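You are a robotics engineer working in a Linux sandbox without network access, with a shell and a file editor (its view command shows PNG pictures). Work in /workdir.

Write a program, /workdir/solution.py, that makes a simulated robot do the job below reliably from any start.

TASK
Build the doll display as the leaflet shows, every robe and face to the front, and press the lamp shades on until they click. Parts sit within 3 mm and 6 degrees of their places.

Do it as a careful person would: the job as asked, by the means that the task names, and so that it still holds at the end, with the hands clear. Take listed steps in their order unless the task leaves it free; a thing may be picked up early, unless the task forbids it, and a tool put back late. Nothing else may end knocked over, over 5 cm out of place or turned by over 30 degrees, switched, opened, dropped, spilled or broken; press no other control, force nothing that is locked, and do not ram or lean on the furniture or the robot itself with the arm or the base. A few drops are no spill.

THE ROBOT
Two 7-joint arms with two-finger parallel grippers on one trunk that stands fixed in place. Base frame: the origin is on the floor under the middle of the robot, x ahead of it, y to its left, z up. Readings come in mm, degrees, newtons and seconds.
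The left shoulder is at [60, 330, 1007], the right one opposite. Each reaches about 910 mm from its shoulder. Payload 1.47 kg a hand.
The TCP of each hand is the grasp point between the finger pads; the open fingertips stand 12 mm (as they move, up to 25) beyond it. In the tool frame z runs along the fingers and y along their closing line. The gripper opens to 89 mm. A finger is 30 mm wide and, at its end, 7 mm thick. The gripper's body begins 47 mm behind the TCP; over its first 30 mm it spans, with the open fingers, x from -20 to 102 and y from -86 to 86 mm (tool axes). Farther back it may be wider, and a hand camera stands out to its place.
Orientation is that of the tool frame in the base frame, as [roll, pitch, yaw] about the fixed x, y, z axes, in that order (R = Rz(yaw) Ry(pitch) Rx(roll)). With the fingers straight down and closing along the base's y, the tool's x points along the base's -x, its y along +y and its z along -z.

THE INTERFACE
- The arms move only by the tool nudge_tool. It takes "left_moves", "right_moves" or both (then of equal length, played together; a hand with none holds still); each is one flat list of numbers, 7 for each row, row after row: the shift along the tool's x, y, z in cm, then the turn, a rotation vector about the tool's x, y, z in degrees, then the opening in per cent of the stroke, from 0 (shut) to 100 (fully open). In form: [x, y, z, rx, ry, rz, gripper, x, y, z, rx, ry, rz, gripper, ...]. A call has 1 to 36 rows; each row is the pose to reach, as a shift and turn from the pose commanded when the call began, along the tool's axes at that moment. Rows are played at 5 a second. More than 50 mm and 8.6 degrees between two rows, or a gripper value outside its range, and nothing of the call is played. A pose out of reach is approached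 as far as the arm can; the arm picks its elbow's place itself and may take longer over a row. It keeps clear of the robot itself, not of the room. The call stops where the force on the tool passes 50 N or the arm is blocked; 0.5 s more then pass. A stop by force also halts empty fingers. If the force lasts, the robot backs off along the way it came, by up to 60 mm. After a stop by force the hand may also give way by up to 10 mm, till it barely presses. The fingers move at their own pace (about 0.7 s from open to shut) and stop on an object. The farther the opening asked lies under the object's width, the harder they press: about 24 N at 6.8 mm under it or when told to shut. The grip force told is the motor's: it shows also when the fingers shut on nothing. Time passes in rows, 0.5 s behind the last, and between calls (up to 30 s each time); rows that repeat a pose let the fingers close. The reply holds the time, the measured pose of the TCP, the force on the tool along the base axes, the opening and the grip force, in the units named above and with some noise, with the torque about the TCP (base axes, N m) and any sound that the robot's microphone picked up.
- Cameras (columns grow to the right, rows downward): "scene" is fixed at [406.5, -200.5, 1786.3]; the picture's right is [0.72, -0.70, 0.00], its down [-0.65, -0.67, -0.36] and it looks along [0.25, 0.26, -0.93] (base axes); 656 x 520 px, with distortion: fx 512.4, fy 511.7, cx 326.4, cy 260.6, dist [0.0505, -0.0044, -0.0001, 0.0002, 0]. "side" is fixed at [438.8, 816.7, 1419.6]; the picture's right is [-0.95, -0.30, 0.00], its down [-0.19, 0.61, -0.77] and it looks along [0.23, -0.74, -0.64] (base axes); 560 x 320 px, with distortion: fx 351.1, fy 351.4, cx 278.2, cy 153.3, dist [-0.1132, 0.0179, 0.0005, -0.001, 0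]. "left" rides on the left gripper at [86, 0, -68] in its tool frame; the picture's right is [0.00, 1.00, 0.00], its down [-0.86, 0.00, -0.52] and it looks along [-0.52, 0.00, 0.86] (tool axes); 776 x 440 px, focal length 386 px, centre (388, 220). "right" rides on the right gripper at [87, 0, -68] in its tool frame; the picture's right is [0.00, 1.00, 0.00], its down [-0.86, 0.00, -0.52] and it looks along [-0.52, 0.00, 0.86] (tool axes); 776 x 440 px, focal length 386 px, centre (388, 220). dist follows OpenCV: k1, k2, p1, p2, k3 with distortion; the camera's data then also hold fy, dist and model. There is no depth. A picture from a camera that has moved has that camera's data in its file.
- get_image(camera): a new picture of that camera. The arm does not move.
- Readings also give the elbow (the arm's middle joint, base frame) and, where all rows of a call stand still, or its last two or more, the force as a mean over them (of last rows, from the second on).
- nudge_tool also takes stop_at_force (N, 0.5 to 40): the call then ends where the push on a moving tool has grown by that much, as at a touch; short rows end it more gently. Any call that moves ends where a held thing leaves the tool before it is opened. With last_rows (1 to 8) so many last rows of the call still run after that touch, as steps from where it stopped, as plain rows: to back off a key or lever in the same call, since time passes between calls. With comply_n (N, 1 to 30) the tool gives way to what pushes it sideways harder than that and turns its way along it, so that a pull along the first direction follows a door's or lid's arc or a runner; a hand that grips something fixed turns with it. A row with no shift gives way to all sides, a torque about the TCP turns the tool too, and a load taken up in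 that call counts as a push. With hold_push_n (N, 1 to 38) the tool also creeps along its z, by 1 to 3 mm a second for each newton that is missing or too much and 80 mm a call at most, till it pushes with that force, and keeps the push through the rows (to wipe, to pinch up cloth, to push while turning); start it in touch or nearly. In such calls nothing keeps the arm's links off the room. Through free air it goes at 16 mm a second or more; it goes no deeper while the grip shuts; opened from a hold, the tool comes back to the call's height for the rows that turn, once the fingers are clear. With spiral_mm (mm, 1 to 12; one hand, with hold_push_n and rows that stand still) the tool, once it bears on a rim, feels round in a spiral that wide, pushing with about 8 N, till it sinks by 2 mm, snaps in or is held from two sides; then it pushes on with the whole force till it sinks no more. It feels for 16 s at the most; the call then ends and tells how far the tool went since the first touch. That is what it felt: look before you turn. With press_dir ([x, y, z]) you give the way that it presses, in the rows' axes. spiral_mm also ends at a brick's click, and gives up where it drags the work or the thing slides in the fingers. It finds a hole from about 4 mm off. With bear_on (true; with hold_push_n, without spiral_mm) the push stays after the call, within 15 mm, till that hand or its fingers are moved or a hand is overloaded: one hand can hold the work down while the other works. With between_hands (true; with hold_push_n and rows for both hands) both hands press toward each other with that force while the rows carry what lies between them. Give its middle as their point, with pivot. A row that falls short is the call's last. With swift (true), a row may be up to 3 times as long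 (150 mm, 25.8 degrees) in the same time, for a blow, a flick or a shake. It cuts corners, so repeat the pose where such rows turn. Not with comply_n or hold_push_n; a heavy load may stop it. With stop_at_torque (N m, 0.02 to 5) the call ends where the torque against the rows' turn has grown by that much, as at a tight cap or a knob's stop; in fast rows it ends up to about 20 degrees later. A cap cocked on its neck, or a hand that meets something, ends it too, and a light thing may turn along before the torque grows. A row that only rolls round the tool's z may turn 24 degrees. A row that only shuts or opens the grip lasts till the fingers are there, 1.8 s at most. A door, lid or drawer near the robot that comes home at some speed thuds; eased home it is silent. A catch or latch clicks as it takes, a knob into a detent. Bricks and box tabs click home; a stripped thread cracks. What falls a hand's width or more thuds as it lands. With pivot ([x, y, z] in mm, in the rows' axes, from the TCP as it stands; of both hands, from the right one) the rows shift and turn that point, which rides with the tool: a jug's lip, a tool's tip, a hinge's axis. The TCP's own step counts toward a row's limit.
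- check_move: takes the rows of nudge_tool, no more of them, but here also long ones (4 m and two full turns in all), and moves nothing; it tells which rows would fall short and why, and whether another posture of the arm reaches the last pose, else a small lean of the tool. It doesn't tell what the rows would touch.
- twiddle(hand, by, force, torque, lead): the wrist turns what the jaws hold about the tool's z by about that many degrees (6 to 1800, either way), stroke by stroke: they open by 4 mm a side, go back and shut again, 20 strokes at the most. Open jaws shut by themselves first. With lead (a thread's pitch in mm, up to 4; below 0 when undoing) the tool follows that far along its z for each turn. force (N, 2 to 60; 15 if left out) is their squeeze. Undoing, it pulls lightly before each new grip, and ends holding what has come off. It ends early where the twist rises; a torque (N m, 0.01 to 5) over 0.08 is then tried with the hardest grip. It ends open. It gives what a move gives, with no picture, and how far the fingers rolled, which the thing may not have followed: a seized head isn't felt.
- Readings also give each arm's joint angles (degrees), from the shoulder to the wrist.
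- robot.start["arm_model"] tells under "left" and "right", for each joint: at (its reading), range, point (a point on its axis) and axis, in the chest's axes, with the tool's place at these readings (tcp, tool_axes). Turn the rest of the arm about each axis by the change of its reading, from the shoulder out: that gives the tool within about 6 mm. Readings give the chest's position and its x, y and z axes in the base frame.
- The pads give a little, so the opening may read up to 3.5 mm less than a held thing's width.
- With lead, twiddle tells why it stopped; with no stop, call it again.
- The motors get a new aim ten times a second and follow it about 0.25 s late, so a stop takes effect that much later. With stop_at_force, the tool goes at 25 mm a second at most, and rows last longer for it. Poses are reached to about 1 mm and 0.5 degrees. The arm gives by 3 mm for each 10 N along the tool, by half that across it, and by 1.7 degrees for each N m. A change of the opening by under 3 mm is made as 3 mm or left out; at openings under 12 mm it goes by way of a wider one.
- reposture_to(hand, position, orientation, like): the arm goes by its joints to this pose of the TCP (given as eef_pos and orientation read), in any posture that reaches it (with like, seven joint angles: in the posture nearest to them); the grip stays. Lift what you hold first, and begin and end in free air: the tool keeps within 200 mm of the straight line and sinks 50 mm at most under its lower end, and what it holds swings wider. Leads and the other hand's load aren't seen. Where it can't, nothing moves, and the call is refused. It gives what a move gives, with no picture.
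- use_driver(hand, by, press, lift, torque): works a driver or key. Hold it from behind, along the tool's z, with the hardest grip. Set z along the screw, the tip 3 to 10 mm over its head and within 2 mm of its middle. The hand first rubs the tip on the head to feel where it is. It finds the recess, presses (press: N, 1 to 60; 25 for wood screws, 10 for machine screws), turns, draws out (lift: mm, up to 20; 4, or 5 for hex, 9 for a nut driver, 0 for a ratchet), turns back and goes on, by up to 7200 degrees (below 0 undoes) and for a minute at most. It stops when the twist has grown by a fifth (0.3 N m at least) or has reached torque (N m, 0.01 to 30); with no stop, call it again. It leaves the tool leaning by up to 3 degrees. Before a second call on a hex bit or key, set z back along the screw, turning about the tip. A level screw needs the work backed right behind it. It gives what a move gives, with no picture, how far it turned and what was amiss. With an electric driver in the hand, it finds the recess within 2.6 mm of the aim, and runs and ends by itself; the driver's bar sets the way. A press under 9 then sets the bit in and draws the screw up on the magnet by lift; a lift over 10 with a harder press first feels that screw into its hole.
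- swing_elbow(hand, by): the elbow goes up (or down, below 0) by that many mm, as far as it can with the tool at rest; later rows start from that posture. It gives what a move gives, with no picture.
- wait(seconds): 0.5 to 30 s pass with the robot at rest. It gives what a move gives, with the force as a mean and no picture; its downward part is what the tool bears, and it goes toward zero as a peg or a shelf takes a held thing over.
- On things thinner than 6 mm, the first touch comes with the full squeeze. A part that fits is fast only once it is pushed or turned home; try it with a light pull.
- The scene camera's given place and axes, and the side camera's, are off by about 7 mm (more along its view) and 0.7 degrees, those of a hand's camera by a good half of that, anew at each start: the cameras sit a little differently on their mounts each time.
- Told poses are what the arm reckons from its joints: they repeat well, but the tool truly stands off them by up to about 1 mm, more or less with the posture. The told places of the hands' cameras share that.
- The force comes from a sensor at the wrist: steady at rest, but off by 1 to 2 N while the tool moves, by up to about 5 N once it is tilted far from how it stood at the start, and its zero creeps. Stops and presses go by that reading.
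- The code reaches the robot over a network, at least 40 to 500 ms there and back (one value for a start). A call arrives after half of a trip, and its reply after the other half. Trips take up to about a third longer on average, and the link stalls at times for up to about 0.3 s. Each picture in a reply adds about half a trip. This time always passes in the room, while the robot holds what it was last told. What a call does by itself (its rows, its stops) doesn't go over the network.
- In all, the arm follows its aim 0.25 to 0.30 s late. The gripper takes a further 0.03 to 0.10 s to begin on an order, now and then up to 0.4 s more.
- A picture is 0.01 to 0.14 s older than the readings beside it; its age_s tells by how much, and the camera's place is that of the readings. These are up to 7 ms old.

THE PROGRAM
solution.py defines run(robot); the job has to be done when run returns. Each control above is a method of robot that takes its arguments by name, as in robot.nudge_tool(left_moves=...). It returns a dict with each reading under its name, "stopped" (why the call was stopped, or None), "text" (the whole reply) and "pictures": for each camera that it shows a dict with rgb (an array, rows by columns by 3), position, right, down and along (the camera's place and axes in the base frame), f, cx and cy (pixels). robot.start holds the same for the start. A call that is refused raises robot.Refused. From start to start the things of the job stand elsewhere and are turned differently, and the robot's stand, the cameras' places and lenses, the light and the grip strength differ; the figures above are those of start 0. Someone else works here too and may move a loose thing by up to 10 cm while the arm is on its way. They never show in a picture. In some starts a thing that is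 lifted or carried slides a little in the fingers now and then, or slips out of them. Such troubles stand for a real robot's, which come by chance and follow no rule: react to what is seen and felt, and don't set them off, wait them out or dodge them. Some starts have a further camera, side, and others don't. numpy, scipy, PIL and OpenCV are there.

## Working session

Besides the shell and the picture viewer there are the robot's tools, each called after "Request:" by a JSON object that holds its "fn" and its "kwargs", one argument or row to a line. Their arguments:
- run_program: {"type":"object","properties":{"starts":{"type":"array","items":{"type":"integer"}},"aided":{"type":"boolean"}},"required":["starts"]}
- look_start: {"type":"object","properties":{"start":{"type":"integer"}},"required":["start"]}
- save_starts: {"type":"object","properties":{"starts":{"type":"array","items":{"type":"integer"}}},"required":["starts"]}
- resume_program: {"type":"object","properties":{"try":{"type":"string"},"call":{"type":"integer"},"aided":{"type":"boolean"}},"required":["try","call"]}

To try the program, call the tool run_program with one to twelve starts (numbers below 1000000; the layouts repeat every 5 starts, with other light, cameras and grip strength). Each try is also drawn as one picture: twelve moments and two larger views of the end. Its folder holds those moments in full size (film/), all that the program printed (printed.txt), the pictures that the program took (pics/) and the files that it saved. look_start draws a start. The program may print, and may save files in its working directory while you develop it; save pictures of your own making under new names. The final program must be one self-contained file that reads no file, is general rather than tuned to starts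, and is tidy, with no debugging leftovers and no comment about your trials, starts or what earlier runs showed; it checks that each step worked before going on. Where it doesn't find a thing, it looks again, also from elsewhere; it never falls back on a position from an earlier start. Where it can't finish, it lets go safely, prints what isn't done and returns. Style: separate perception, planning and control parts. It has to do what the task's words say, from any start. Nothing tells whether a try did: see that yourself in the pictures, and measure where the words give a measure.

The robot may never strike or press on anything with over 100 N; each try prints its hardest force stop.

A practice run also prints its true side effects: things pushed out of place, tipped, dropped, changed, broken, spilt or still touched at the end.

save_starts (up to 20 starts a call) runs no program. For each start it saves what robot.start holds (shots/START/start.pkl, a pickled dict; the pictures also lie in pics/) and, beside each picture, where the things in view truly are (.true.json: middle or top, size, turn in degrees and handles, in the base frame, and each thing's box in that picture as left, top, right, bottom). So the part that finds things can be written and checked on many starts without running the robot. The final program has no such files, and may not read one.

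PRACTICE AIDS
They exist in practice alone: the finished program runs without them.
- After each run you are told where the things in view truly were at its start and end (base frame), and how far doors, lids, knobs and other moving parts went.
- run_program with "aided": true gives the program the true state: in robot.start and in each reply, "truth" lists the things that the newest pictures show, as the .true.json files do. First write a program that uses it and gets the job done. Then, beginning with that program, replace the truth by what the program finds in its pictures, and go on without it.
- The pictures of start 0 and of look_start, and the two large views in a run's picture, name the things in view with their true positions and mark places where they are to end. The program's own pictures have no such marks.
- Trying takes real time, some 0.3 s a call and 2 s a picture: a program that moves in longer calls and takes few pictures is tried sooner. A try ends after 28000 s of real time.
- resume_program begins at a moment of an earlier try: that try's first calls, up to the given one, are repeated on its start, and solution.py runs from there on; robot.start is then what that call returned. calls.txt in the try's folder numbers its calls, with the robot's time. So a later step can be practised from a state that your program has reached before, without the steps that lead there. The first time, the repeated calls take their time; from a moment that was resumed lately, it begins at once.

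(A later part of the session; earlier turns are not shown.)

```bash
cd /workdir && cat src/5_plan.py
```

```text
# ------------------------------------------------------------------------------------------------ planning

OPEN = 88.8
CRUISE = TABLE + 250  # a hand at this height is clear of all things


class Chain:
    """Kinematics of one arm, from the model that the robot tells."""
    REACH = 644
    EASE = np.array([0.15, 0.15, 1.0, 0.0, 0.7, 0.1, 0.25])
    SEED = np.radians([0, 20, 0, 110, 0, 30, 0])

    def __init__(self, start, hand):
        model = start['arm_model'][hand]
        chest, axes = np.array(start['chest position']), np.array(start['chest axes']).T
        self.at = np.radians(model['at'])
        self.points = np.array(model['point']) @ axes.T + chest
        self.axes = unit(np.array(model['axis']) @ axes.T)
        self.tool = Pose(axes @ np.array(model['tcp']) + chest,
                         Rotation.from_matrix(axes @ np.array(model['tool_axes']).T).as_matrix())
        self.low, self.high = np.radians(model['range']).T
        self.low[3] = np.radians(28)
        self.cross = [np.cross(np.eye(3), axis) for axis in self.axes]

    def forward(self, q):
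        """The tool's pose, and each joint's point and axis, at joint angles q (radians)."""
        R, t, points, axes = np.eye(3), np.zeros(3), [], []
        for point, axis, cross, angle in zip(self.points, self.axes, self.cross, q - self.at):
            points.append(R @ point + t)
            axes.append(R @ axis)
            turn = np.eye(3) + np.sin(angle) * cross + (1 - np.cos(angle)) * cross @ cross
            R, t = R @ turn, R @ (point - turn @ point) + t
        return Pose(t, R) @ self.tool, np.array(points), np.array(axes)

    def strain(self, q):
        """Residuals that grow with an awkward posture, and their slopes."""
        margin = np.radians([25, 20, 25, 14, 25, 20, 25])
        over = np.maximum(q - self.high + margin, 0) + np.minimum(q - self.low - margin, 0)
        return np.r_[self.EASE * q, 6 * over], np.r_[np.diag(self.EASE), np.diag(6. * (over != 0))]

    def stretch(self, p, R):
        """The least distance from the shoulder to the wrist that tool poses allow."""
        x, y, z = np.einsum('...ji,...j->i...', R, self.points[0] - p)
        return np.hypot(np.hypot(x, y) - 76, z + 247)

    def solve(self, goal, seed=SEED):
        """The least awkward posture near seed for a tool pose, or None."""
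        if self.stretch(goal.p, goal.R) > self.REACH:
            return None
        q = np.array(seed, float)
        for _ in range(50):
            tool, points, axes = self.forward(q)
            miss = np.r_[goal.p - tool.p, 5 * tool.turn_to(goal)]
            slopes = np.r_[np.cross(axes, tool.p - points).T, np.degrees(5) * axes.T]
            strain, bend = self.strain(q)
            damping = (1 + 2 * np.linalg.norm(miss)) * np.eye(7)
            step = np.linalg.solve(slopes.T @ slopes + bend.T @ bend + damping, slopes.T @ miss - bend.T @ strain)
            size = np.abs(step).max()
            q = np.clip(q + step * min(1, 0.25 / size), self.low, self.high)
            if size < 2e-3:
                break
        return q if np.linalg.norm(miss) < 1 else None


class Terrain:
    """How high the things stand, as maps that leave more and more room round them."""
    CELL, CORNER, SIZE = 1.5, np.array([330, -720]), np.array([440, 980])
    MARGINS = (0, 1, 2, 4, 8)  # cells

    def __init__(self, bodies):
        heights = np.full(self.SIZE, TABLE, np.float32)
        for shape, pose in bodies:
            for solid in shape.solids:
                patch = tuple(slice(along.min() - 1, along.max() + 2) for along in self.cells(pose(solid.points)))
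                x, y = np.mgrid[patch] * self.CELL + self.CORNER[:, None, None]
                enter, leave = solid.crossing(pose.inverse()(np.dstack([x, y, 0 * x])), pose.R[2], 0.75)
                heights[patch] = np.maximum(heights[patch], np.where(enter < leave, leave - 0.75, 0))
        self.maps = [cv2.dilate(heights, cv2.getStructuringElement(cv2.MORPH_ELLIPSE, (2 * m + 1,) * 2)) for m in self.MARGINS]

    def cells(self, points):
        cells = np.clip(np.rint((points[..., :2] - self.CORNER) / self.CELL).astype(np.int32), 1, self.SIZE - 2)
        return cells[..., 0], cells[..., 1]

    def room(self, clouds):
        """How many of the margins each cloud of points keeps. Its lowest points may come close to what is under them."""
        cells, z = self.cells(clouds), clouds[..., 2]
        allowance = 0.3 + 0.4 * (z - z.min(-1, keepdims=True))
        return sum(np.all(z - np.minimum(allowance, 0.3 + margin * self.CELL) > heights[cells], axis=-1)
                   for margin, heights in zip(self.MARGINS, self.maps))

    def lift(self, clouds):
        """How far each cloud of points has to rise to be well clear."""
        return np.max(self.maps[-1][self.cells(clouds)] + 12 - clouds[..., 2], axis=-1)


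def gape(kind):
    """The opening at which the fingers come to a thing and leave it."""
    return min(OPEN, kind.girth + 9)


@lru_cache(None)
def grips_for(kind):
    """The tool's poses in a thing's frame, at spin zero."""
    return [Pose(height * UP, leaning(0, tilt)) @ Pose((corner * (inset - 15), 0, inset + 1 - fingertip(kind.width)))
            for height, corner, inset in kind.bites for tilt in range(-45, 70, 5)]


@dataclass
class Transfer:
    """An arm, its tool's pose in the thing's frame, and where the thing is to go: a turn at its home, or a resting place."""
    arm: object
    grip: Pose
    base: object
    local: Pose

    @property
    def target(self):
        return self.local if self.base is None else self.base.pose @ self.local


class Planner:
    """Chooses grips, resting places and ways through the air."""
    ROOM_MERIT = np.array([-np.inf, 0, 3, 5, 6, 6.5])

    def __init__(self, scene, arms):
        self.scene, self.arms = scene, arms

    def rate(self, kind, pose, grips, terrain):
        """How well each arm could hold a thing at a pose, by arm, spin and grip."""
        spins = pose.R @ rotation('xyz', 0, 0, np.arange(SPINS) * 360 / SPINS)
        R = spins[:, None] @ np.array([grip.R for grip in grips])
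        p = pose.p + np.array([grip.p for grip in grips]) @ spins.transpose(0, 2, 1)
        stretch = np.array([arm.chain.stretch(p, R) for arm in self.arms])
        tilt, heading = np.degrees(np.arcsin(R[..., 2, 0].clip(-1, 1))), np.arctan2(R[..., 0, 1], -R[..., 1, 1])
        merit = -np.abs(tilt - kind.tilt) / 8 - heading ** 2 / 2 - np.maximum(stretch - 590, 0) / 15
        merit[(stretch > Chain.REACH - 4) | (np.abs(R[..., 2, 1]) > 0.3)] = -np.inf
        usable = np.isfinite(merit).any(0)
        cloud = np.r_[hand_cloud(gape(kind)), hand_cloud(kind.width, False)]
        if usable.any():
            clouds = cloud @ R[usable].transpose(0, 2, 1).astype(np.float32) + p[usable, None].astype(np.float32)
            merit[:, usable] += self.ROOM_MERIT[terrain.room(clouds)]
        return merit

    @staticmethod
    def feasible(arm, tool, terrain):
        """Whether the arm has a posture for a tool pose in which its wrist and forearm are clear too."""
        q = arm.chain.solve(tool)
        if q is None:
            return False
        _, points, axes = arm.chain.forward(q)
        back = axes[4] * np.sign(axes[4] @ (points[3] - points[5]))
        centres = points[5] + np.arange(0, 250, 30)[:, None] * back
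        return terrain.room((centres[:, None] + 55 * FACINGS).reshape(-1, 3)) > 1

    def destinations(self, thing, terrain):
        """Groups of places for a thing, as (base, pose, cost of each turn about its axis): its home, then places to regrip it."""
        turns, kind, home = np.abs(wrap(np.arange(SPINS), SPINS)), thing.kind, thing.home
        right = np.arange(SPINS) % (SPINS // kind.symmetry) == 0
        yield [(thing.support, home, np.where(right, 0, np.inf))]
        places = [] if kind.keyed else [(thing.support, home, 0.5 * turns)]
        if thing.holder:
            taken = [other.pose.p for other in self.scene.parts if other.known and other is not thing]
            for hole in (thing.holder.pose @ hole for hole in thing.holder.kind.holes):
                if all(np.linalg.norm(p - hole.p) > 15 for p in taken):
                    costs = np.where(right, 0, np.inf) if kind.keyed else 0.5 * turns
                    places.append((thing.holder, Pose.upright(hole.p, hole.yaw if kind.keyed else home.yaw), costs))
        else:
            spots = [Pose.upright((x, y, TABLE), home.yaw) for x in range(560, 760, 30) for y in range(-420, 520, 30)]
            footprint = np.r_[thing.shape.spots[0], thing.shape.spots[0] + 25 * thing.shape.spots[1]] * (1, 1, 0) + 12.5 * UP
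            spots = [spot for spot in spots if terrain.lift(spot(footprint)) < 0]
            spots.sort(key=lambda spot: np.hypot(2 * (spot.p[0] - 580), spot.p[1] - (home.p[1] + thing.pose.p[1]) / 2))
            places += [(None, spot, 0.5 * turns) for spot in spots[:9:3]]
        yield places

    def transfer(self, thing):
        """The best way to bring a thing home or, where that can't be done in one go, nearer to it; None if there is none."""
        kind, terrain = thing.kind, Terrain(self.scene.bodies(thing, bearing=False))
        grips = [thing.local.inverse()] if thing.held else grips_for(kind)
        if thing.held:
            take = np.full((len(self.arms), SPINS, 1), -np.inf)
            take[self.arms.index(thing.base), 0] = 0
        else:
            take = self.rate(kind, thing.pose, grips, terrain)
            take[:, ~np.isin(np.arange(SPINS), kind.spins)] = -np.inf
        for places in filter(None, self.destinations(thing, terrain)):
            gives = [self.rate(kind, pose, grips, terrain) for _, pose, _ in places]
            merit = np.array([[take + np.roll(give, -turn, axis=1) - cost for turn, cost in enumerate(costs)]
                              for give, (_, _, costs) in zip(gives, places)])
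            for index in np.argsort(-merit, axis=None)[:min(40, np.isfinite(merit).sum())]:
                place, turn, arm, spin, grip = np.unravel_index(index, merit.shape)
                (base, pose, _), arm = places[place], self.arms[arm]
                grip = Pose.upright((0, 0, 0), spin * 360 / SPINS) @ grips[grip]
                target = pose @ Pose.upright((0, 0, 0), turn * 360 / SPINS)
                if self.feasible(arm, target @ grip, terrain) and (thing.held or self.feasible(arm, thing.pose @ grip, terrain)):
                    return Transfer(arm, grip, base, base.pose.inverse() @ target if base else target)
        return None

    def routes(self, arm, goal):
        """Ways over the things to a tool pose, or to as near above it as is clear; low and short ways first."""
        held = self.scene.held_by(arm)
        terrain, cloud = Terrain(self.scene.bodies(held, bearing=False)), hand_cloud(round(arm.width))
        if held:
            cloud = np.concatenate([cloud] + [pose(points) for shape, pose in self.scene.load(held, held.local)
                                              for points in (shape.points[::3], shape.spots[0])])
        start, routes = arm.pose, []
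        detours = [(x, y) for x in (580, 650) for y in range(-250, 450, 130)] if held else []
        for via in [(start.p[:2] + goal.p[:2]) / 2] + detours:
            corners = np.array([start.p[:2], via, goal.p[:2]])
            along = np.r_[0, np.cumsum(np.linalg.norm(np.diff(corners, axis=0), axis=1) + 1e-3)]
            shares = np.linspace(0, 1, 2 + int(max(along[-1] / 22, np.linalg.norm(start.turn_to(goal)) / 5)))
            poses = [start.toward(goal, share) for share in shares]
            for pose, share in zip(poses, shares):
                pose.p[:2] = [np.interp(share * along[-1], along, coordinate) for coordinate in corners.T]
            z = maximum_filter1d([pose.p[2] + terrain.lift(pose(cloud)) for pose in poses], 3)
            z[0], z[-1] = max(z[0], start.p[2]), max(z[-1], goal.p[2])
            z = np.maximum(np.minimum(np.maximum.accumulate(z), np.maximum.accumulate(z[::-1])[::-1]), np.linspace(z[0], z[-1], len(z)))
            routes.append((z.mean() + 0.15 * along[-1], [Pose((*pose.p[:2], height), pose.R) for pose, height in zip(poses, z)]))
        return [route for _, route in sorted(routes, key=lambda entry: entry[0])[:3]]

    def aloft(self, arm, pose):
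        """A tool pose over the given one that is clear of everything and well within reach."""
        held = self.scene.held_by(arm)
        pose = Pose((*pose.p[:2], max(pose.p[2], CRUISE + (held.shape.height if held else 0))), pose.R)
        for _ in range(20):
            if arm.chain.stretch(pose.p, pose.R) > Chain.REACH - 15:
                pose = pose.shifted(10 * unit((arm.chain.points[0] - pose.p) * (1, 1, 0)))
        return pose
```

```bash
cd /workdir && cat src/6_control.py; cat dev/dbg.py dev/mk.sh dev/show.py dev/lib2.py
```

```text
# ------------------------------------------------------------------------------------------------ control

class Trouble(Exception):
    """Something isn't as planned; the step begins anew after a fresh look."""


def told_camera(picture):
    return Pose(picture['position'], Rotation.from_matrix(np.c_[picture['right'], picture['down'], picture['along']]).as_matrix())


class Arm:
    """One arm with its gripper and its camera."""

    def __init__(self, robot, hand):
        self.robot, self.hand, self.side = robot, hand, 1 if hand == 'left' else -1
        self.chain, self.opening = Chain(robot.start, hand), OPEN
        self.note(robot.start)
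        self.mount = self.told_mount = self.pose.inverse() @ told_camera(robot.start['pictures'][hand])
        self.parking = Pose((450, 400 * self.side, 1080), leaning(0, 20))

    def note(self, reply):
        self.pose = Pose(reply[f'{self.hand}_eef_pos'], rotation('xyz', *reply[f'{self.hand}_orientation']))
        self.width, self.force = reply[f'{self.hand}_width'], np.array(reply[f'{self.hand}_contact_force'])
        return reply

    def rows(self, poses):
        steps = [self.pose.inverse() @ pose for pose in poses]
        rows = [[*step.p / 10, *Pose().turn_to(step), 100 * self.opening / OPEN] for step in steps]
        return {f'{self.hand}_moves': np.ravel(rows).tolist()}

    def can_follow(self, poses):
        poses = poses[::-1][::1 + len(poses) // 30][::-1]
        return 'every row is in reach' in self.robot.check_move(**self.rows(poses))['text']

    def move(self, *goals, pace=30, rest=1, **options):
        """Goes straight from goal to goal, by pace mm a row at most; returns the last reply."""
        poses = [self.pose]
        for goal in goals:
            last = poses[-1]
            count = int(max(np.linalg.norm(goal.p - last.p) / pace, np.linalg.norm(last.turn_to(goal)) / 6)) + 1
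            poses += [last.toward(goal, (k + 1) / count) for k in range(count)]
        poses = poses[1:] + poses[-1:] * rest
        for first in range(0, len(poses), 36):
            reply = self.note(self.robot.nudge_tool(**self.rows(poses[first:first + 36]), **options))
            if reply['stopped']:
                break
        return reply

    def settle(self, goal):
        """Goes to a pose near by, as exactly as the arm can."""
        for _ in range(3):
            if np.linalg.norm(goal.p - self.pose.p) < 0.15 and np.linalg.norm(self.pose.turn_to(goal)) < 0.08:
                break
            if self.move(goal, pace=15)['stopped']:
                raise Trouble('the hand was stopped on its way')

    def set_fingers(self, opening):
        self.opening = opening
        self.move(rest=3)

    def swing_to(self, goal):
        """Goes to a pose by the joints, into an easy posture; tells whether it could."""
        q = self.chain.solve(goal)
        if q is None:
            return False
        try:
            orientation = Rotation.from_matrix(goal.R).as_euler('xyz', degrees=True)
            self.note(self.robot.reposture_to(hand=self.hand, position=goal.p.tolist(), orientation=orientation.tolist(),
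                                              like=np.degrees(q).tolist()))
        except self.robot.Refused:
            return False
        return True

    def aimed(self, target, distance, heading, tilt):
        """The tool pose from which the camera looks at a point."""
        camera = Pose(R=leaning(heading, tilt)) @ self.mount
        return Pose(target - distance * camera.R[:, 2] - camera.p, leaning(heading, tilt))

    def look(self):
        picture = self.robot.get_image(camera=self.hand)['pictures'][self.hand]
        self.pose = told_camera(picture) @ self.told_mount.inverse()
        return View(picture, self.pose, self.mount, self.width)


class Builder:
    """Carries out the leaflet's steps and checks each of them."""
    # Where a hand's camera looks to see its half of the table: x, y, distance, heading and tilt for the left hand.
    STATIONS = [(590, 400, 400, 0, 31), (760, 380, 400, 10, 45), (620, 280, 390, -10, 52), (560, 150, 400, -15, 31),
                (720, 40, 360, -65, 35), (740, 100, 380, 5, 55)]

    def __init__(self, robot):
        self.arms, self.scene = [Arm(robot, hand) for hand in ('left', 'right')], Scene()
        self.planner = Planner(self.scene, self.arms)

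    # -- moving about

    def glide(self, arm, goal):
        """Takes the tool over the things to a pose, or to as near above it as is clear; tells whether it found a way."""
        route = next(filter(arm.can_follow, self.planner.routes(arm, goal)), None)
        if route and arm.move(*route)['stopped']:
            raise Trouble('the hand was stopped on its way')
        return bool(route)

    def swing(self, arm, goal):
        """Rises clear of everything and goes by the joints to above a pose."""
        if arm.pose.p[2] < CRUISE - 10:
            self.glide(arm, self.planner.aloft(arm, arm.pose))
        goal = self.planner.aloft(arm, goal)
        if arm.pose.p[2] > CRUISE - 10 and not arm.swing_to(goal):
            arm.swing_to(self.planner.aloft(arm, arm.pose.toward(goal, 0.5).shifted(40 * UP)))
            arm.swing_to(goal)

    def park(self, arm):
        if np.linalg.norm(arm.pose.p - arm.parking.p) > 20 or np.linalg.norm(arm.pose.turn_to(arm.parking)) > 10:
            self.swing(arm, arm.parking)
            if np.linalg.norm(arm.pose.p - arm.parking.p) > 20:
                self.glide(arm, arm.parking)

    def travel(self, arm, goal):
        """Like glide, from anywhere, with the other arm out of the way. A held thing is carried low where it can be."""
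        self.park(self.arms[1 - self.arms.index(arm)])
        if not self.scene.held_by(arm) and np.linalg.norm(goal.p - arm.pose.p) > 130:
            self.swing(arm, goal)
        if np.linalg.norm(goal.p - arm.pose.p) > 3 and not self.glide(arm, goal):
            self.swing(arm, goal)
            if not self.glide(arm, goal):
                raise Trouble('the hand found no way')

    # -- looking round

    def tour(self, arm):
        """Pictures from all of a hand's stations."""
        if not self.scene.held_by(arm):
            arm.opening = OPEN
        views = []
        for x, y, distance, heading, tilt in self.STATIONS:
            self.travel(arm, arm.aimed(np.array([x, y * arm.side, TABLE]), distance, heading * arm.side, tilt))
            arm.move()
            views.append(arm.look())
        return views

    def calibrate(self, arm):
        """Finds out how the camera sits on the hand; returns the pictures taken for it."""
        views = self.tour(arm)
        hand_view, dais = fingers_view(views), self.scene.dais
        arm.mount = hand_view.camera
        if self.scene.find(dais, [view.remounted(arm.mount) for view in views]):
            near = self.scene.best_views(dais.shape, dais.pose, [view.remounted(arm.mount) for view in views], 6)
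            arm.mount = MountFit(hand_view, dais.shape, dais.pose, near).mount
        return [view.remounted(arm.mount) for view in views]

    def survey(self, views):
        """Brings the scene up to date with pictures of the whole table."""
        for thing in self.scene.things.values():
            if not thing.held:
                self.scene.find(thing, views)

    # -- handling

    def sight(self, thing, views, **slack):
        if not self.scene.track(thing, views, **slack):
            raise Trouble(f"the {thing.name} isn't where it was")

    def check_hold(self, arm, thing):
        if abs(arm.width - thing.kind.width) > 4:
            thing.put(thing.pose, None)
            raise Trouble("it isn't in the fingers")

    def plan(self, thing):
        transfer = self.planner.transfer(thing)
        if transfer is None:
            raise Trouble('no grip suits it')
        return transfer

    def pick(self, thing):
        """Looks at a thing from right above it, grips it and draws it out of its seat."""
        kind, transfer = thing.kind, self.plan(thing)
        for _ in range(3):
            arm, before = transfer.arm, thing.pose
            top = before(thing.shape.points)[:, 2].max()
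            goal = before @ transfer.grip
            arm.opening = gape(kind)
            self.travel(arm, Pose((*goal.p[:2], top + 35), goal.R))
            views = [arm.look()]
            self.scene.respin(thing, views)
            self.sight(thing, views)
            if np.linalg.norm(thing.pose.p - before.p) < 4 and (kind.symmetry == SPINS or np.linalg.norm(before.turn_to(thing.pose)) < 8):
                break
            transfer = self.plan(thing)
        else:
            raise Trouble("it can't be made out")
        goal = thing.pose @ transfer.grip
        arm.settle(goal.shifted((top + 28 - goal.p[2]) * UP))
        arm.move(goal, pace=5, stop_at_force=3)
        if arm.pose.p[2] > goal.p[2] + 2.5:
            raise Trouble('the fingers met something')
        arm.set_fingers(0)
        self.check_hold(arm, thing)
        thing.put(thing.pose, arm)
        way = thing.pose.R[:, 2] if thing.pose.tilt < 10 else UP
        if arm.move(arm.pose.shifted((kind.entry + 8) * way), pace=5, stop_at_force=15)['stopped']:
            raise Trouble("it didn't come free")
        self.check_hold(arm, thing)

    def sight_held(self, arm, thing):
        view = arm.look()
        self.check_hold(arm, thing)
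        if not self.scene.track_held(thing, view):
            self.scene.respin(thing, [view])
            if not self.scene.track_held(thing, view):
                raise Trouble("it can't be made out in the fingers")
        return view

    def place(self, thing):
        """Carries a held thing to its place, aims it by sight and sets it down."""
        arm, kind = thing.base, thing.kind
        self.sight_held(arm, thing)
        transfer, views = self.plan(thing), []
        for aside in (40, 0):
            goal = transfer.target @ thing.local.inverse()
            self.travel(arm, goal.shifted((kind.entry + 6) * UP - aside * unit(goal.R[:, 0] * (1, 1, 0))))
            views.append(self.sight_held(arm, thing))
            if transfer.base:
                self.sight(transfer.base, views)
            transfer = self.plan(thing)
        self.insert(arm, thing, transfer.target @ thing.local.inverse())
        thing.put(thing.pose, transfer.base)
        self.release(arm, thing)

    def insert(self, arm, thing, goal):
        """Lowers the tool till the held thing is seated; feels for the way in where it stands on a rim."""
        arm.move(Pose((*goal.p[:2], arm.pose.p[2]), goal.R))
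        arm.settle(goal.shifted((thing.kind.entry + 3) * UP))
        arm.move(goal.shifted(-5 * UP), pace=2, stop_at_force=4)
        if arm.pose.p[2] > goal.p[2] + 2:
            arm.move(rest=5, hold_push_n=10, spiral_mm=3, press_dir=(-arm.pose.R[2]).tolist())
        if arm.pose.p[2] > goal.p[2] + 3:
            arm.move(goal.shifted((thing.kind.entry + 8) * UP), pace=5)
            raise Trouble("it didn't go in")

    def release(self, arm, thing):
        """Lets go, rises and looks how the thing stands."""
        arm.set_fingers(gape(thing.kind))
        top = thing.pose(thing.shape.points)[:, 2].max()
        arm.move(Pose((*arm.pose.p[:2], top + 35), arm.pose.R), pace=15)
        views = [arm.look()]
        if thing.base:
            self.scene.track(thing.base, views, reach=1)
        self.sight(thing, views, play=(3, 3))

    # -- the job

    @staticmethod
    def in_place(thing):
        if not thing.known or thing.base is not thing.support:
            return False
        aside, above, lean, turn = thing.misfit()
        return aside < 2 and abs(above) < 2.5 and lean < 4.5 and abs(turn) < 3

    def recover(self):
        """Takes the hands clear and looks at everything anew."""
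        for arm in self.arms:
            held = self.scene.held_by(arm)
            if held and abs(arm.width - held.kind.width) > 4:
                held.put(held.pose, None)
            if not self.scene.held_by(arm) and arm.opening == 0:
                arm.set_fingers(min(OPEN, arm.width + 10))
        self.survey([view for arm in self.arms for view in self.tour(arm)])

    def fit_part(self, thing):
        """Works on one part till it is in its place; tells whether it is."""
        for _ in range(4):
            if self.in_place(thing):
                return True
            try:
                if not thing.known:
                    raise Trouble("it wasn't seen")
                if not thing.held:
                    self.pick(thing)
                self.place(thing)
            except Trouble as trouble:
                print(f'{thing.name}: {trouble}')
                if not (thing.held and 'go in' in str(trouble)):
                    self.recover()
        return self.in_place(thing)

    def build(self):
        self.survey([view for arm in self.arms for view in self.calibrate(arm)])
        for thing in self.scene.parts:
            if not self.fit_part(thing):
                print(f'Not done: {thing.name}')
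                if thing.held:
                    break
        for arm in self.arms:
            self.park(arm)


def run(robot):
    Builder(robot).build()


# ======================= dev hooks =======================
import pickle, time, traceback, sys, os
np.set_printoptions(precision=1,suppress=True,linewidth=200)
_LOG=open('log.txt','w',buffering=1); _T0=time.time(); _ST=dict(n=0,t=0,calls=0,truth=None)
def log(*a): print('[%4d %4.0f c%d]'%(time.time()-_T0,_ST['t'],_ST['calls']),*a,file=_LOG)
_print=print
def print(*a,**k):
    _print(*a,**k)
    if 'file' not in k: log('PRINT',*a)
def ht(R): return '(%d,%d)'%(round(np.degrees(np.arctan2(R[0,1],-R[1,1]))),round(np.degrees(np.arcsin(R[2,0]))))
def eul(R): return Rotation.from_matrix(R).as_euler('xyz',degrees=True)
class Spy:
    def __init__(s,r): s.r=r; s.start=r.start; s.Refused=r.Refused
    def __getattr__(s,n):
        def f(**k):
            _ST['calls']+=1
            try: r=getattr(s.r,n)(**k)
            except s.Refused as e: log('REFUSED',n,str(e)[:150]); raise
            _ST['t']=r.get('time',_ST['t'])
            if r.get('truth'): _ST['truth']=r['truth']
            o={a:b for a,b in k.items() if not a.endswith('moves')}
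            if n=='check_move' and 'every row is in reach' not in r['text']: log('   check:',r['text'][:300].replace('\n',' | '))
            if n=='nudge_tool':
                h='left' if 'left_moves' in k else 'right'
                extra=[l for l in r['text'].split('\n') if not l.startswith(('left_','right_','time','chest'))]
                if o or r['stopped'] or VERBOSE: log('   nudge',h[0],len(k[h+'_moves'])//7,o,np.array(r[h+'_eef_pos']),'F',np.array(r[h+'_contact_force']),'w%.1f'%r[h+'_width'],' | '.join(extra)[:330])
                elif any('ound' in l for l in extra): log('   sound',extra)
            return r
        return f
VERBOSE=False
def _wrap(cls,name,after):
    old=getattr(cls,name)
    def new(*a,**k):
        r=old(*a,**k); after(r,*a,**k); return r
    setattr(cls,name,new)
def _looked(v,arm):
    _ST['n']+=1; v.n=_ST['n']; v.picture['n']=v.n
    sc=_ST['b'].scene
    st={n:(t.pose.p,t.pose.R,getattr(t.base,'name',getattr(t.base,'hand',None))) for n,t in sc.things.items() if t.known}
    pickle.dump(dict(pic=v.picture,tool=(v.tool.p,v.tool.R),mount=(arm.mount.p,arm.mount.R),w=v.width,hand=arm.hand,state=st),open('v%03d.pkl'%v.n,'wb'))
    log('  look',v.n,arm.hand[0],arm.pose.p,ht(arm.pose.R),'w%.1f'%arm.width)
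_wrap(Arm,'look',_looked)
_acc=Scene.accept
def _accept(s,thing,fit):
    before=thing.pose; r=_acc(s,thing,fit); d=before.inverse()@fit.pose
    ns=[v.picture.get('n') for _,v in fit.sights]
    log('  fit',thing.name,'held' if thing.held else '',ns,'OK' if r else 'FAIL','%.2f/%d'%(fit.score,fit.count),'d',fit.pose.p-before.p,eul(d.R),'at',fit.pose.p,eul(fit.pose.R))
    pickle.dump((thing.name,ns,fit.pose.p,fit.pose.R,fit.score),_FITS); _FITS.flush()
    return r
_FITS=open('fits.pkl','wb')
Scene.accept=_accept
_wrap(Scene,'find',lambda r,s,t,v:log('  find',t.name,r,*((t.pose.p,eul(t.pose.R)) if r else ())))
_wrap(Planner,'transfer',lambda r,s,t:log('  plan',t.name,*((r.arm.hand,ht((t.pose@r.grip).R),ht((r.target@r.grip).R),getattr(r.base,'name',None),r.target.p,round(r.target.yaw,1),'grip',r.grip.p,eul(r.grip.R)) if r else ['NONE'])))
_wrap(Builder,'release',lambda r,s,a,t:log('  MISFIT',t.name,np.array(t.misfit())))
_wrap(Arm,'set_fingers',lambda r,a,o:log('   fingers',o,'w%.1f'%a.width,a.pose.p,'F',a.force))
_wrap(Builder,'calibrate',lambda r,s,a:(pickle.dump((a.mount.p,a.mount.R),open('mount_%s.pkl'%a.hand,'wb')),log('  mount',a.mount.p,eul(a.mount.R))))
_ins=Builder.insert
def _insert(s,arm,thing,goal):
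    log('  insert',thing.name,'goal',goal.p)
    try: return _ins(s,arm,thing,goal)
    finally: log('  inserted, tool-goal',arm.pose.p-goal.p,'F',arm.force)
Builder.insert=_insert
_fp=Builder.fit_part
def _fit_part(s,thing):
    if ONLY and not any(o in thing.name for o in ONLY): return True
    log('=====',thing.name); return _fp(s,thing)
Builder.fit_part=_fit_part
ONLY=[]
def run(robot):
    b=_ST['b']=Builder(Spy(robot))
    try: b.build()
    except Exception: print(traceback.format_exc()[-900:])
    log('END')
#!/bin/bash
# mk.sh [extra python lines] -> dev build ; mk.sh final -> clean build
cd /workdir; python3 - "$@" <<'P'
import sys,glob
s='\n\n\n'.join(open(f).read().strip('\n') for f in sorted(glob.glob('src/[0-9]*.py')))+'\n'
if sys.argv[1:]!=['final']: s+=open('dev/dbg.py').read()+'\n'.join(sys.argv[1:])+'\n'
compile(s,'solution.py','exec'); open('solution.py','w').write(s); print(len(s.split('\n')),'lines')
P
# show.py run n[,n..] [scale] [cols]: views with the fits made on them ; n:name crops to that thing
exec(open('/workdir/dev/lib2.py').read())
def rundir(r): return sorted(glob.glob(f'/workdir/runs/{r}*'))[0]
def vload(run,n):
    d=pickle.load(open(f'{rundir(run)}/v{n:03d}.pkl','rb')); v=View(d['pic'],Pose(*d['tool']),Pose(*pickle.load(open(f"{rundir(run)}/mount_{d['hand']}.pkl",'rb'))),d['w']); v.d=d; return v
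def fits(run):
    f=open(rundir(run)+'/fits.pkl','rb'); L=[]
    while True:
        try: L.append(pickle.load(f))
        except EOFError: return L
def scene_of(v):
    sc=Scene()
    for t in sc.things.values(): t.local=None; t.base=None
    for n,(p,R,b) in v.d['state'].items(): sc.things[n].put(Pose(p,R),None)
    return sc
if __name__=='__main__':
    run=sys.argv[1]; F=fits(run); ims=[]; scale=float(sys.argv[3]) if len(sys.argv)>3 else 1; size=None
    for a in sys.argv[2].split(','):
        n,_,name=a.partition(':'); n=int(n); v=vload(run,n); sc=scene_of(v); it={}
        for nm,ns,p,R,s in F:
            if n in ns and name in nm and (nm not in it or ns[-1]==n): it[nm]=(Outline(sc.things[nm].shape,Pose(p,R),v,sc.bodies(sc.things[nm])),Pose(p,R))
        im=draw(v,list(it.values()),4 if name else scale,15 if name else None); size=size or (name and 500)
        cv2.putText(im,a,(5,25),0,.8,(0,255,255),2); ims.append(im)
    mont(ims,int(sys.argv[4]) if len(sys.argv)>4 else 2,size=size or None)
import glob, pickle, json, sys, time, os
for f in sorted(glob.glob('/workdir/src/[0-9]*.py')): exec(open(f).read())
np.set_printoptions(precision=2,suppress=True,linewidth=170)
_s=open('/workdir/dev/devlib.py').read()
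exec(_s[_s.index('RUNS='):_s.index("exec(open('/workdir/dev/kitp.py')")])
def mounts(f='/workdir/dev/m_cam.pkl'): return {k:Pose(*v) for k,v in pickle.load(open(f,'rb')).items()}
def getview(run,tag,M=None):
    d=load(run,tag); h='r' if tag[0]=='r' else 'l'
    return View(d['pic'],told(d['pic'])@NOM.inverse(),NOM if M is None else M[run[0],h],d['w'])
```

```bash
cd /workdir && grep -n "=====\|MISFIT\|PRINT" runs/011_start1/log.txt | cut -c1-160; sed -n '/===== hatted/,$p' runs/011_start1/log.txt | cut -c1-260 | head -70; ls runs/011_start1 | head -20
```

```text
41:[  64   57 c45] ===== step
66:[  98  123 c73]   MISFIT step [1.1 2.  0.2 0.1]
67:[  98  123 c73] ===== blue body
93:[ 128  164 c102]   MISFIT blue body [ 1.   0.8  0.5 -0.4]
94:[ 128  164 c102] ===== purple body
120:[ 182  215 c130]   MISFIT purple body [1.  1.7 0.8 0.5]
121:[ 182  215 c130] ===== hatted head
143:[ 212  251 c156] PRINT hatted head: it didn't go in
159:[ 230  267 c170] PRINT hatted head: it didn't go in
166:[ 233  269 c174] PRINT hatted head: the blue body isn't where it was
204:[ 310  328 c228] PRINT ile "solution.py", line 1079, in transfer
[ 182  215 c130] ===== hatted head
[ 182  215 c130]   plan hatted head right (8,44) (11,45) blue body [750.4  90.8 830.6] 1.8 grip [-6.4 -1.  45.7] [180. -45.   9.]
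[ 186  222 c136]   look 28 r [ 687.8 -241.9  847. ] (8,44) w35.5
[ 187  222 c136]   fit hatted head  [28] OK 0.94/74 d [-0.3  0.6  0.2] [-0.2  0.9 -2.7] at [ 692.7 -241.1  747.8] [ 0.2  1.7 -3.2]
[ 190  228 c140]    nudge r 10 {'stop_at_force': 3} [ 687.7 -241.7  792.9] F [0.  0.  0.2] w35.5 right joints allow a turn about the tool's z of: [310.0, -310.0]
[ 191  230 c141]    fingers 0 w24.8 [ 687.6 -240.9  793.9] F [-0.6  2.   1.2]
[ 193  232 c142]    nudge r 6 {'stop_at_force': 15} [ 688.7 -242.   816.5] F [ 0.  -0.2 -0.4] w24.8 right joints allow a turn about the tool's z of: [310.0, -310.0]
[ 194  232 c143]   look 29 r [ 688.6 -240.3  816.5] (6,43) w24.8
[ 194  232 c143]   fit hatted head held [29] OK 0.93/87 d [1.  1.5 1.9] [ 1.  -0.6  2.8] at [ 694.5 -239.2  772.3] [ 0.9  1.3 -0.5]
[ 194  232 c143]   plan hatted head right (6,43) (8,45) blue body [750.4  90.8 830.6] 1.8 grip [-7.  -0.4 44.1] [178.9 -44.7   7.1]
[ 198  238 c146]   look 30 r [704.4  82.7 896.2] (8,45) w24.8
[ 198  238 c146]   fit hatted head held [30] OK 0.92/87 d [-0.4 -0.3 -0.3] [-0.5  0.6  0. ] at [710.9  83.1 851.7] [-0.4  0.7  1.8]
[ 198  238 c146]   fit blue body  [30] OK 0.91/173 d [ 0.2 -0.6  0.4] [-0.3  0.1 -0.1] at [750.3  90.3 799.4] [-0.2  0.7  1.4]
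[ 198  238 c146]   plan hatted head right (8,45) (8,45) blue body [750.7  90.4 830.9] 1.8 grip [-7.  -0.5 44.4] [179.5 -45.3   6.7]
[ 201  241 c149]   look 31 r [744.7  90.1 903.1] (8,45) w24.8
[ 201  241 c149]   fit hatted head held [31] OK 0.89/85 d [0.8 0.3 2.1] [ 0.3 -0.7 -0.2] at [752.3  91.1 860.8] [ 0.2 -0.5  1.5]
[ 201  241 c149]   fit blue body  [30, 31] OK 0.91/148 d [ 0.1 -0.1 -0.4] [-0.1 -0.3 -0.1] at [750.4  90.1 799. ] [-0.3  0.4  1.3]
[ 201  241 c149]   plan hatted head right (8,45) (8,45) blue body [750.6  90.3 830.5] 1.7 grip [-7.3 -0.6 42.4] [179.2 -44.6   7. ]
[ 201  241 c149]   insert hatted head goal [743.3  89.5 872.9]
[ 206  247 c154]    nudge r 13 {'stop_at_force': 4} [743.3  89.7 891.4] F [0.6 0.1 0.7] w24.8 right joints allow a turn about the tool's z of: [170.0, -240.0] | stopped in row 3 (right hand): the force on the tool changed by as much as was asked; the commanded
[ 210  250 c155]    nudge r 5 {'hold_push_n': 10, 'spiral_mm': 3, 'press_dir': [-0.6996633405133653, -0.009975596400425661, 0.714403035700531]} [743.9  90.2 881. ] F [0.1 0.7 0.5] w24.8 right joints allow a turn about the tool's z of: [170.0, -240.0] | the rig
[ 212  251 c156]   inserted, tool-goal [ 0.3 -0.  23. ] F [ 0.3  0.  -0.2]
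[ 212  251 c156] PRINT hatted head: it didn't go in
[ 213  251 c157]   look 32 r [743.4  91.3 895.5] (8,45) w24.8
[ 213  251 c157]   fit hatted head held [32] OK 0.82/80 d [-0.3  0.7 -0.3] [ 1.2  0.5 -1.6] at [750.5  92.4 852.9] [0.7 0.4 0.3]
[ 213  251 c157]   plan hatted head right (8,45) (10,45) blue body [750.6  90.3 830.5] 1.7 grip [-7.3 -0.6 42.6] [177.4 -44.9   9.8]
[ 215  253 c160]   look 33 r [703.9  81.7 901.1] (9,45) w24.8
[ 215  253 c160]   fit hatted head held [33] OK 0.94/89 d [-1.  -0.6 -1.4] [-0.6  1.3  0.8] at [710.   81.9 857.1] [-0.5  1.6  2.3]
[ 215  253 c160]   fit blue body  [33] OK 0.90/169 d [ 0.1 -0.7  0.3] [-0.1  0.2  2.4] at [750.4  89.5 799.3] [-0.4  0.6  3.7]
[ 216  253 c160]   plan hatted head right (9,45) (10,46) blue body [750.8  89.7 830.8] 2.9 grip [-7.3 -0.4 43.8] [178.  -46.3   8.6]
[ 217  256 c163]   look 34 r [742.9  88.8 902.9] (10,46) w24.8
[ 217  256 c163]   fit hatted head held [34] OK 0.84/81 d [0.7 0.3 1.7] [ 0.2 -0.8 -0.4] at [750.8  90.  860.7] [ 0.5 -0.7  2.6]
[ 217  256 c163]   fit blue body  [33, 34] OK 0.91/139 d [-0.  -0.  -0.2] [-0.  -0.1  0.1] at [750.4  89.5 799. ] [-0.4  0.5  3.8]
[ 218  256 c163]   plan hatted head right (10,46) (11,46) blue body [750.7  89.7 830.5] 3.0 grip [-7.5 -0.5 42.3] [177.9 -45.5   9. ]
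[ 218  256 c163]   insert hatted head goal [743.2  88.8 872.8]
[ 223  262 c168]    nudge r 13 {'stop_at_force': 4} [743.5  88.9 891.2] F [1.  0.2 1.2] w24.4 right joints allow a turn about the tool's z of: [180.0, -240.0] | stopped in row 3 (right hand): the force on the tool changed by as much as was asked; the commanded
[ 228  265 c169]    nudge r 5 {'hold_push_n': 10, 'spiral_mm': 3, 'press_dir': [-0.7120260459909966, -0.028178660648905486, 0.701587395065263]} [744.1  89.9 881.3] F [0.1 0.2 1. ] w24.4 right joints allow a turn about the tool's z of: [180.0, -240.0] | the rig
[ 230  267 c170]   inserted, tool-goal [ 0.2  0.  22.6] F [ 0.  -0.1 -0.3]
[ 230  267 c170] PRINT hatted head: it didn't go in
[ 231  267 c171]   look 35 r [743.   90.5 895.3] (11,45) w24.4
[ 231  267 c171]   fit hatted head held [35] OK 0.85/79 d [-0.9  0.2  0.8] [ 0.1  2.2 -2.8] at [749.4  91.3 853.7] [-0.4  2.4  0.1]
[ 231  267 c171]   plan hatted head right (11,45) (13,48) blue body [750.7  89.7 830.5] 3.0 grip [-8.1 -1.  41.2] [177.2 -47.7  12.4]
[ 233  269 c174]   look 36 r [704.3  77.6 899.8] (13,48) w24.4
[ 233  269 c174]   fit hatted head held [36] OK 0.88/84 d [-0.7 -0.6 -0.7] [-1.   1.  -0.9] at [711.6  78.8 857.9] [-0.6  1.1  2.2]
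[ 233  269 c174]   fit blue body  [36] FAIL 0.47/81 d [ 3.4 -5.3 -0. ] [-0.   0.1 -8. ] at [753.8  84.2 799. ] [-0.5  0.5 -4.2]
[ 233  269 c174] PRINT hatted head: the blue body isn't where it was
[ 239  278 c181]   look 37 l [ 550.3  399.4 1029.8] (0,31) w88.4
[ 242  281 c185]   look 38 l [ 654.2  359.1 1011.7] (10,45) w88.4
[ 245  285 c188]   look 39 l [484.4 303.3 990.2] (-10,52) w88.4
[ 247  288 c191]   look 40 l [ 521.9  159.9 1029.3] (-15,31) w88.4
[ 251  293 c196]   look 41 l [694.2  91.4 986.4] (-65,35) w88.4
[ 255  298 c200]   look 42 l [594.7  85.6 970.4] (4,55) w88.4
[ 261  306 c207]   look 43 r [ 545.3 -396.5 1042. ] (0,31) w24.4
[ 263  310 c211]   look 44 r [ 645.3 -359.2 1021.8] (-10,45) w24.4
[ 267  314 c215]   look 45 r [ 475.1 -303.1  995.9] (10,52) w24.4
[ 270  318 c219]   look 46 r [ 515.4 -161.1 1042.7] (15,31) w24.4
[ 274  323 c223]   look 47 r [692.8 -98.  998. ] (65,35) w24.4
[ 278  328 c227]   look 48 r [585.3 -84.7 979.2] (-5,55) w24.1
[ 282  328 c227]   find dais False
[ 283  328 c227]   find rack True [705.6 300.2 737.8] [-0.2  0.2  4.1]
[ 283  328 c227]   find head block True [ 717.8 -215.1  738.4] [-0.3  0.3  4.1]
[ 283  328 c227]   find stem block True [558.2 255.6 738.4] [ -0.2   0.3 -19.1]
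[ 287  328 c227]   find step False
[ 290  328 c227]   find blue body True [749.5  82.6 828.2] [167.7 -24.6  32.3]
[ 294  328 c227]   find purple body False
[ 294  328 c227]   find crowned head True [ 689.7 -189.2  747.4] [-0.   1.3 20.8]
[ 295  328 c227]   find right stem True [549.1 229.2 749.3] [ -0.2  -0.  -18.8]
[ 295  328 c227]   find left stem True [567.6 282.  749. ] [ -0.2  -0.1 -19. ]
[ 295  328 c227]   find left shade True [ 761.  -361.8  739.1] [ 0.1 -0.3 37.5]
[ 295  328 c227]   find right shade True [ 819.  -375.8  738.9] [ 0.1 -0.1 57.4]
calls.txt
film
film.png
fits.pkl
log.txt
mount_left.pkl
mount_right.pkl
pics
printed.txt
solution.py
v001.pkl
v002.pkl
v003.pkl
v004.pkl
v005.pkl
v006.pkl
v007.pkl
v008.pkl
v009.pkl
v010.pkl
```

```bash
cd /workdir && grep -n "spiral_mm" runs/011_start1/log.txt | cut -c180-700; cat shots/1/pics/*scene*.true.json | head -c 3500; cd dev; OMP_NUM_THREADS=1 python3 show.py 011 31,32,35,36 1 2
```

```text
0.5] w50.3 right joints allow a turn about the tool's z of: [140.0, -260.0] | the right tool went since the first touch: [-1.5, -0.1, -9.1] | stopped in row 5 (right hand): it sank and bears again, or is held from two sides; the commanded pose is now the measured one
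.5  7.8] w49.2 right joints allow a turn about the tool's z of: [220.0, -240.0] | the right tool went since the first touch: [-3.0, -3.5, -0.5]
0.5] w24.8 right joints allow a turn about the tool's z of: [170.0, -240.0] | the right tool went since the first touch: [0.1, 0.6, -10.0] | stopped in row 5 (right hand): it sank and bears again, or is held from two sides; the commanded pose is now the measured one
1. ] w24.4 right joints allow a turn about the tool's z of: [180.0, -240.0] | the right tool went since the first touch: [1.0, 0.7, -9.5] | stopped in row 5 (right hand): it sank and bears again, or is held from two sides; the commanded pose is now the measured one
{"time_s": 0.0, "things": [{"name": "black dais", "centre": [729.0, 48.0, 755.0], "size": [300.0, 160.0, 31.0], "yaw": -88.0, "tilt": 0, "foot_top_z": [740.0, 771.0], "box": [288, 201, 460, 357]}, {"name": "red step", "centre": [563.0, 41.0, 765.0], "size": [270.0, 56.0, 51.0], "yaw": -97.0, "tilt": 0, "foot_top_z": [740.0, 791.0], "box": [261, 277, 380, 406]}, {"name": "gold screen leaf", "centre": [702.0, 354.0, 823.0], "size": [86.0, 6.0, 155.0], "yaw": 4.0, "tilt": 3, "foot_top_z": [746.0, 901.0], "box": [223, 139, 261, 207]}, {"name": "gold screen leaf", "centre": [705.0, 309.0, 823.0], "size": [86.0, 6.0, 155.0], "yaw": 4.0, "tilt": 3, "foot_top_z": [746.0, 901.0], "box": [242, 152, 282, 220]}, {"name": "gold screen leaf", "centre": [709.0, 256.0, 823.0], "size": [86.0, 6.0, 155.0], "yaw": 4.0, "tilt": 3, "foot_top_z": [746.0, 901.0], "box": [268, 170, 300, 232]}, {"name": "blue doll body", "centre": [822.0, -155.0, 763.0], "size": [52.0, 49.0, 47.0], "yaw": -72.0, "tilt": 0, "foot_top_z": [740.0, 787.0], "box": [471, 294, 499, 322]}, {"name": "tall-hatted doll head", "centre": [694.0, -243.0, 779.0],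 "size": [25.0, 25.0, 63.0], "yaw": -94.0, "tilt": 0, "foot_top_z": [748.0, 811.0], "box": [477, 380, 492, 395]}, {"name": "purple doll body", "centre": [614.0, -245.0, 763.0], "size": [52.0, 49.0, 47.0], "yaw": -119.0, "tilt": 0, "foot_top_z": [740.0, 787.0], "box": [440, 408, 471, 439]}, {"name": "crowned doll head", "centre": [691.0, -187.0, 773.0], "size": [25.0, 25.0, 50.0], "yaw": -76.0, "tilt": 0, "foot_top_z": [748.0, 798.0], "box": [452, 360, 467, 375]}, {"name": "pink doll body", "centre": [814.0, -265.0, 760.0], "size": [44.0, 42.0, 40.0], "yaw": -77.0, "tilt": 0, "foot_top_z": [740.0, 780.0], "box": [517, 337, 542, 361]}, {"name": "bare doll head", "centre": [748.0, -268.0, 771.0], "size": [25.0, 25.0, 46.0], "yaw": -103.0, "tilt": 0, "foot_top_z": [748.0, 794.0], "box": [506, 367, 521, 381]}, {"name": "yellow doll body", "centre": [558.0, -162.0, 760.0], "size": [44.0, 42.0, 40.0], "yaw": -117.0, "tilt": 0, "foot_top_z": [740.0, 780.0], "box": [389, 403, 413, 429]}, {"name": "bare doll head", "centre": [741.0, -156.0, 771.0], "size": [25.0, 25.0, 46.0], "yaw": -67.0, "tilt": 0, "foot_top_z": [748.0, 794.0], "box": [455, 330, 469, 344]}, {"name": "green doll body", "centre": [624.0, -327.0, 760.0], "size": [44.0, 42.0, 40.0], "yaw": -97.0, "tilt": 0, "foot_top_z": [740.0, 780.0], "box": [482, 438, 508, 463]}, {"name": "bare doll head", "centre": [745.0, -212.0, 771.0], "size": [25.0, 25.0, 46.0], "yaw": -85.0, "tilt": 0, "foot_top_z": [748.0, 794.0], "box": [480, 349, 495, 362]}, {"name": "black lamp stem", "centre": [568.0, 281.0, 785.0], "size": [24.0, 24.0, 73.0], "yaw": -109.0, "tilt": 0, "foot_top_z": [749.0, 822.0], "box": [220, 244, 235, 264]}]}
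```

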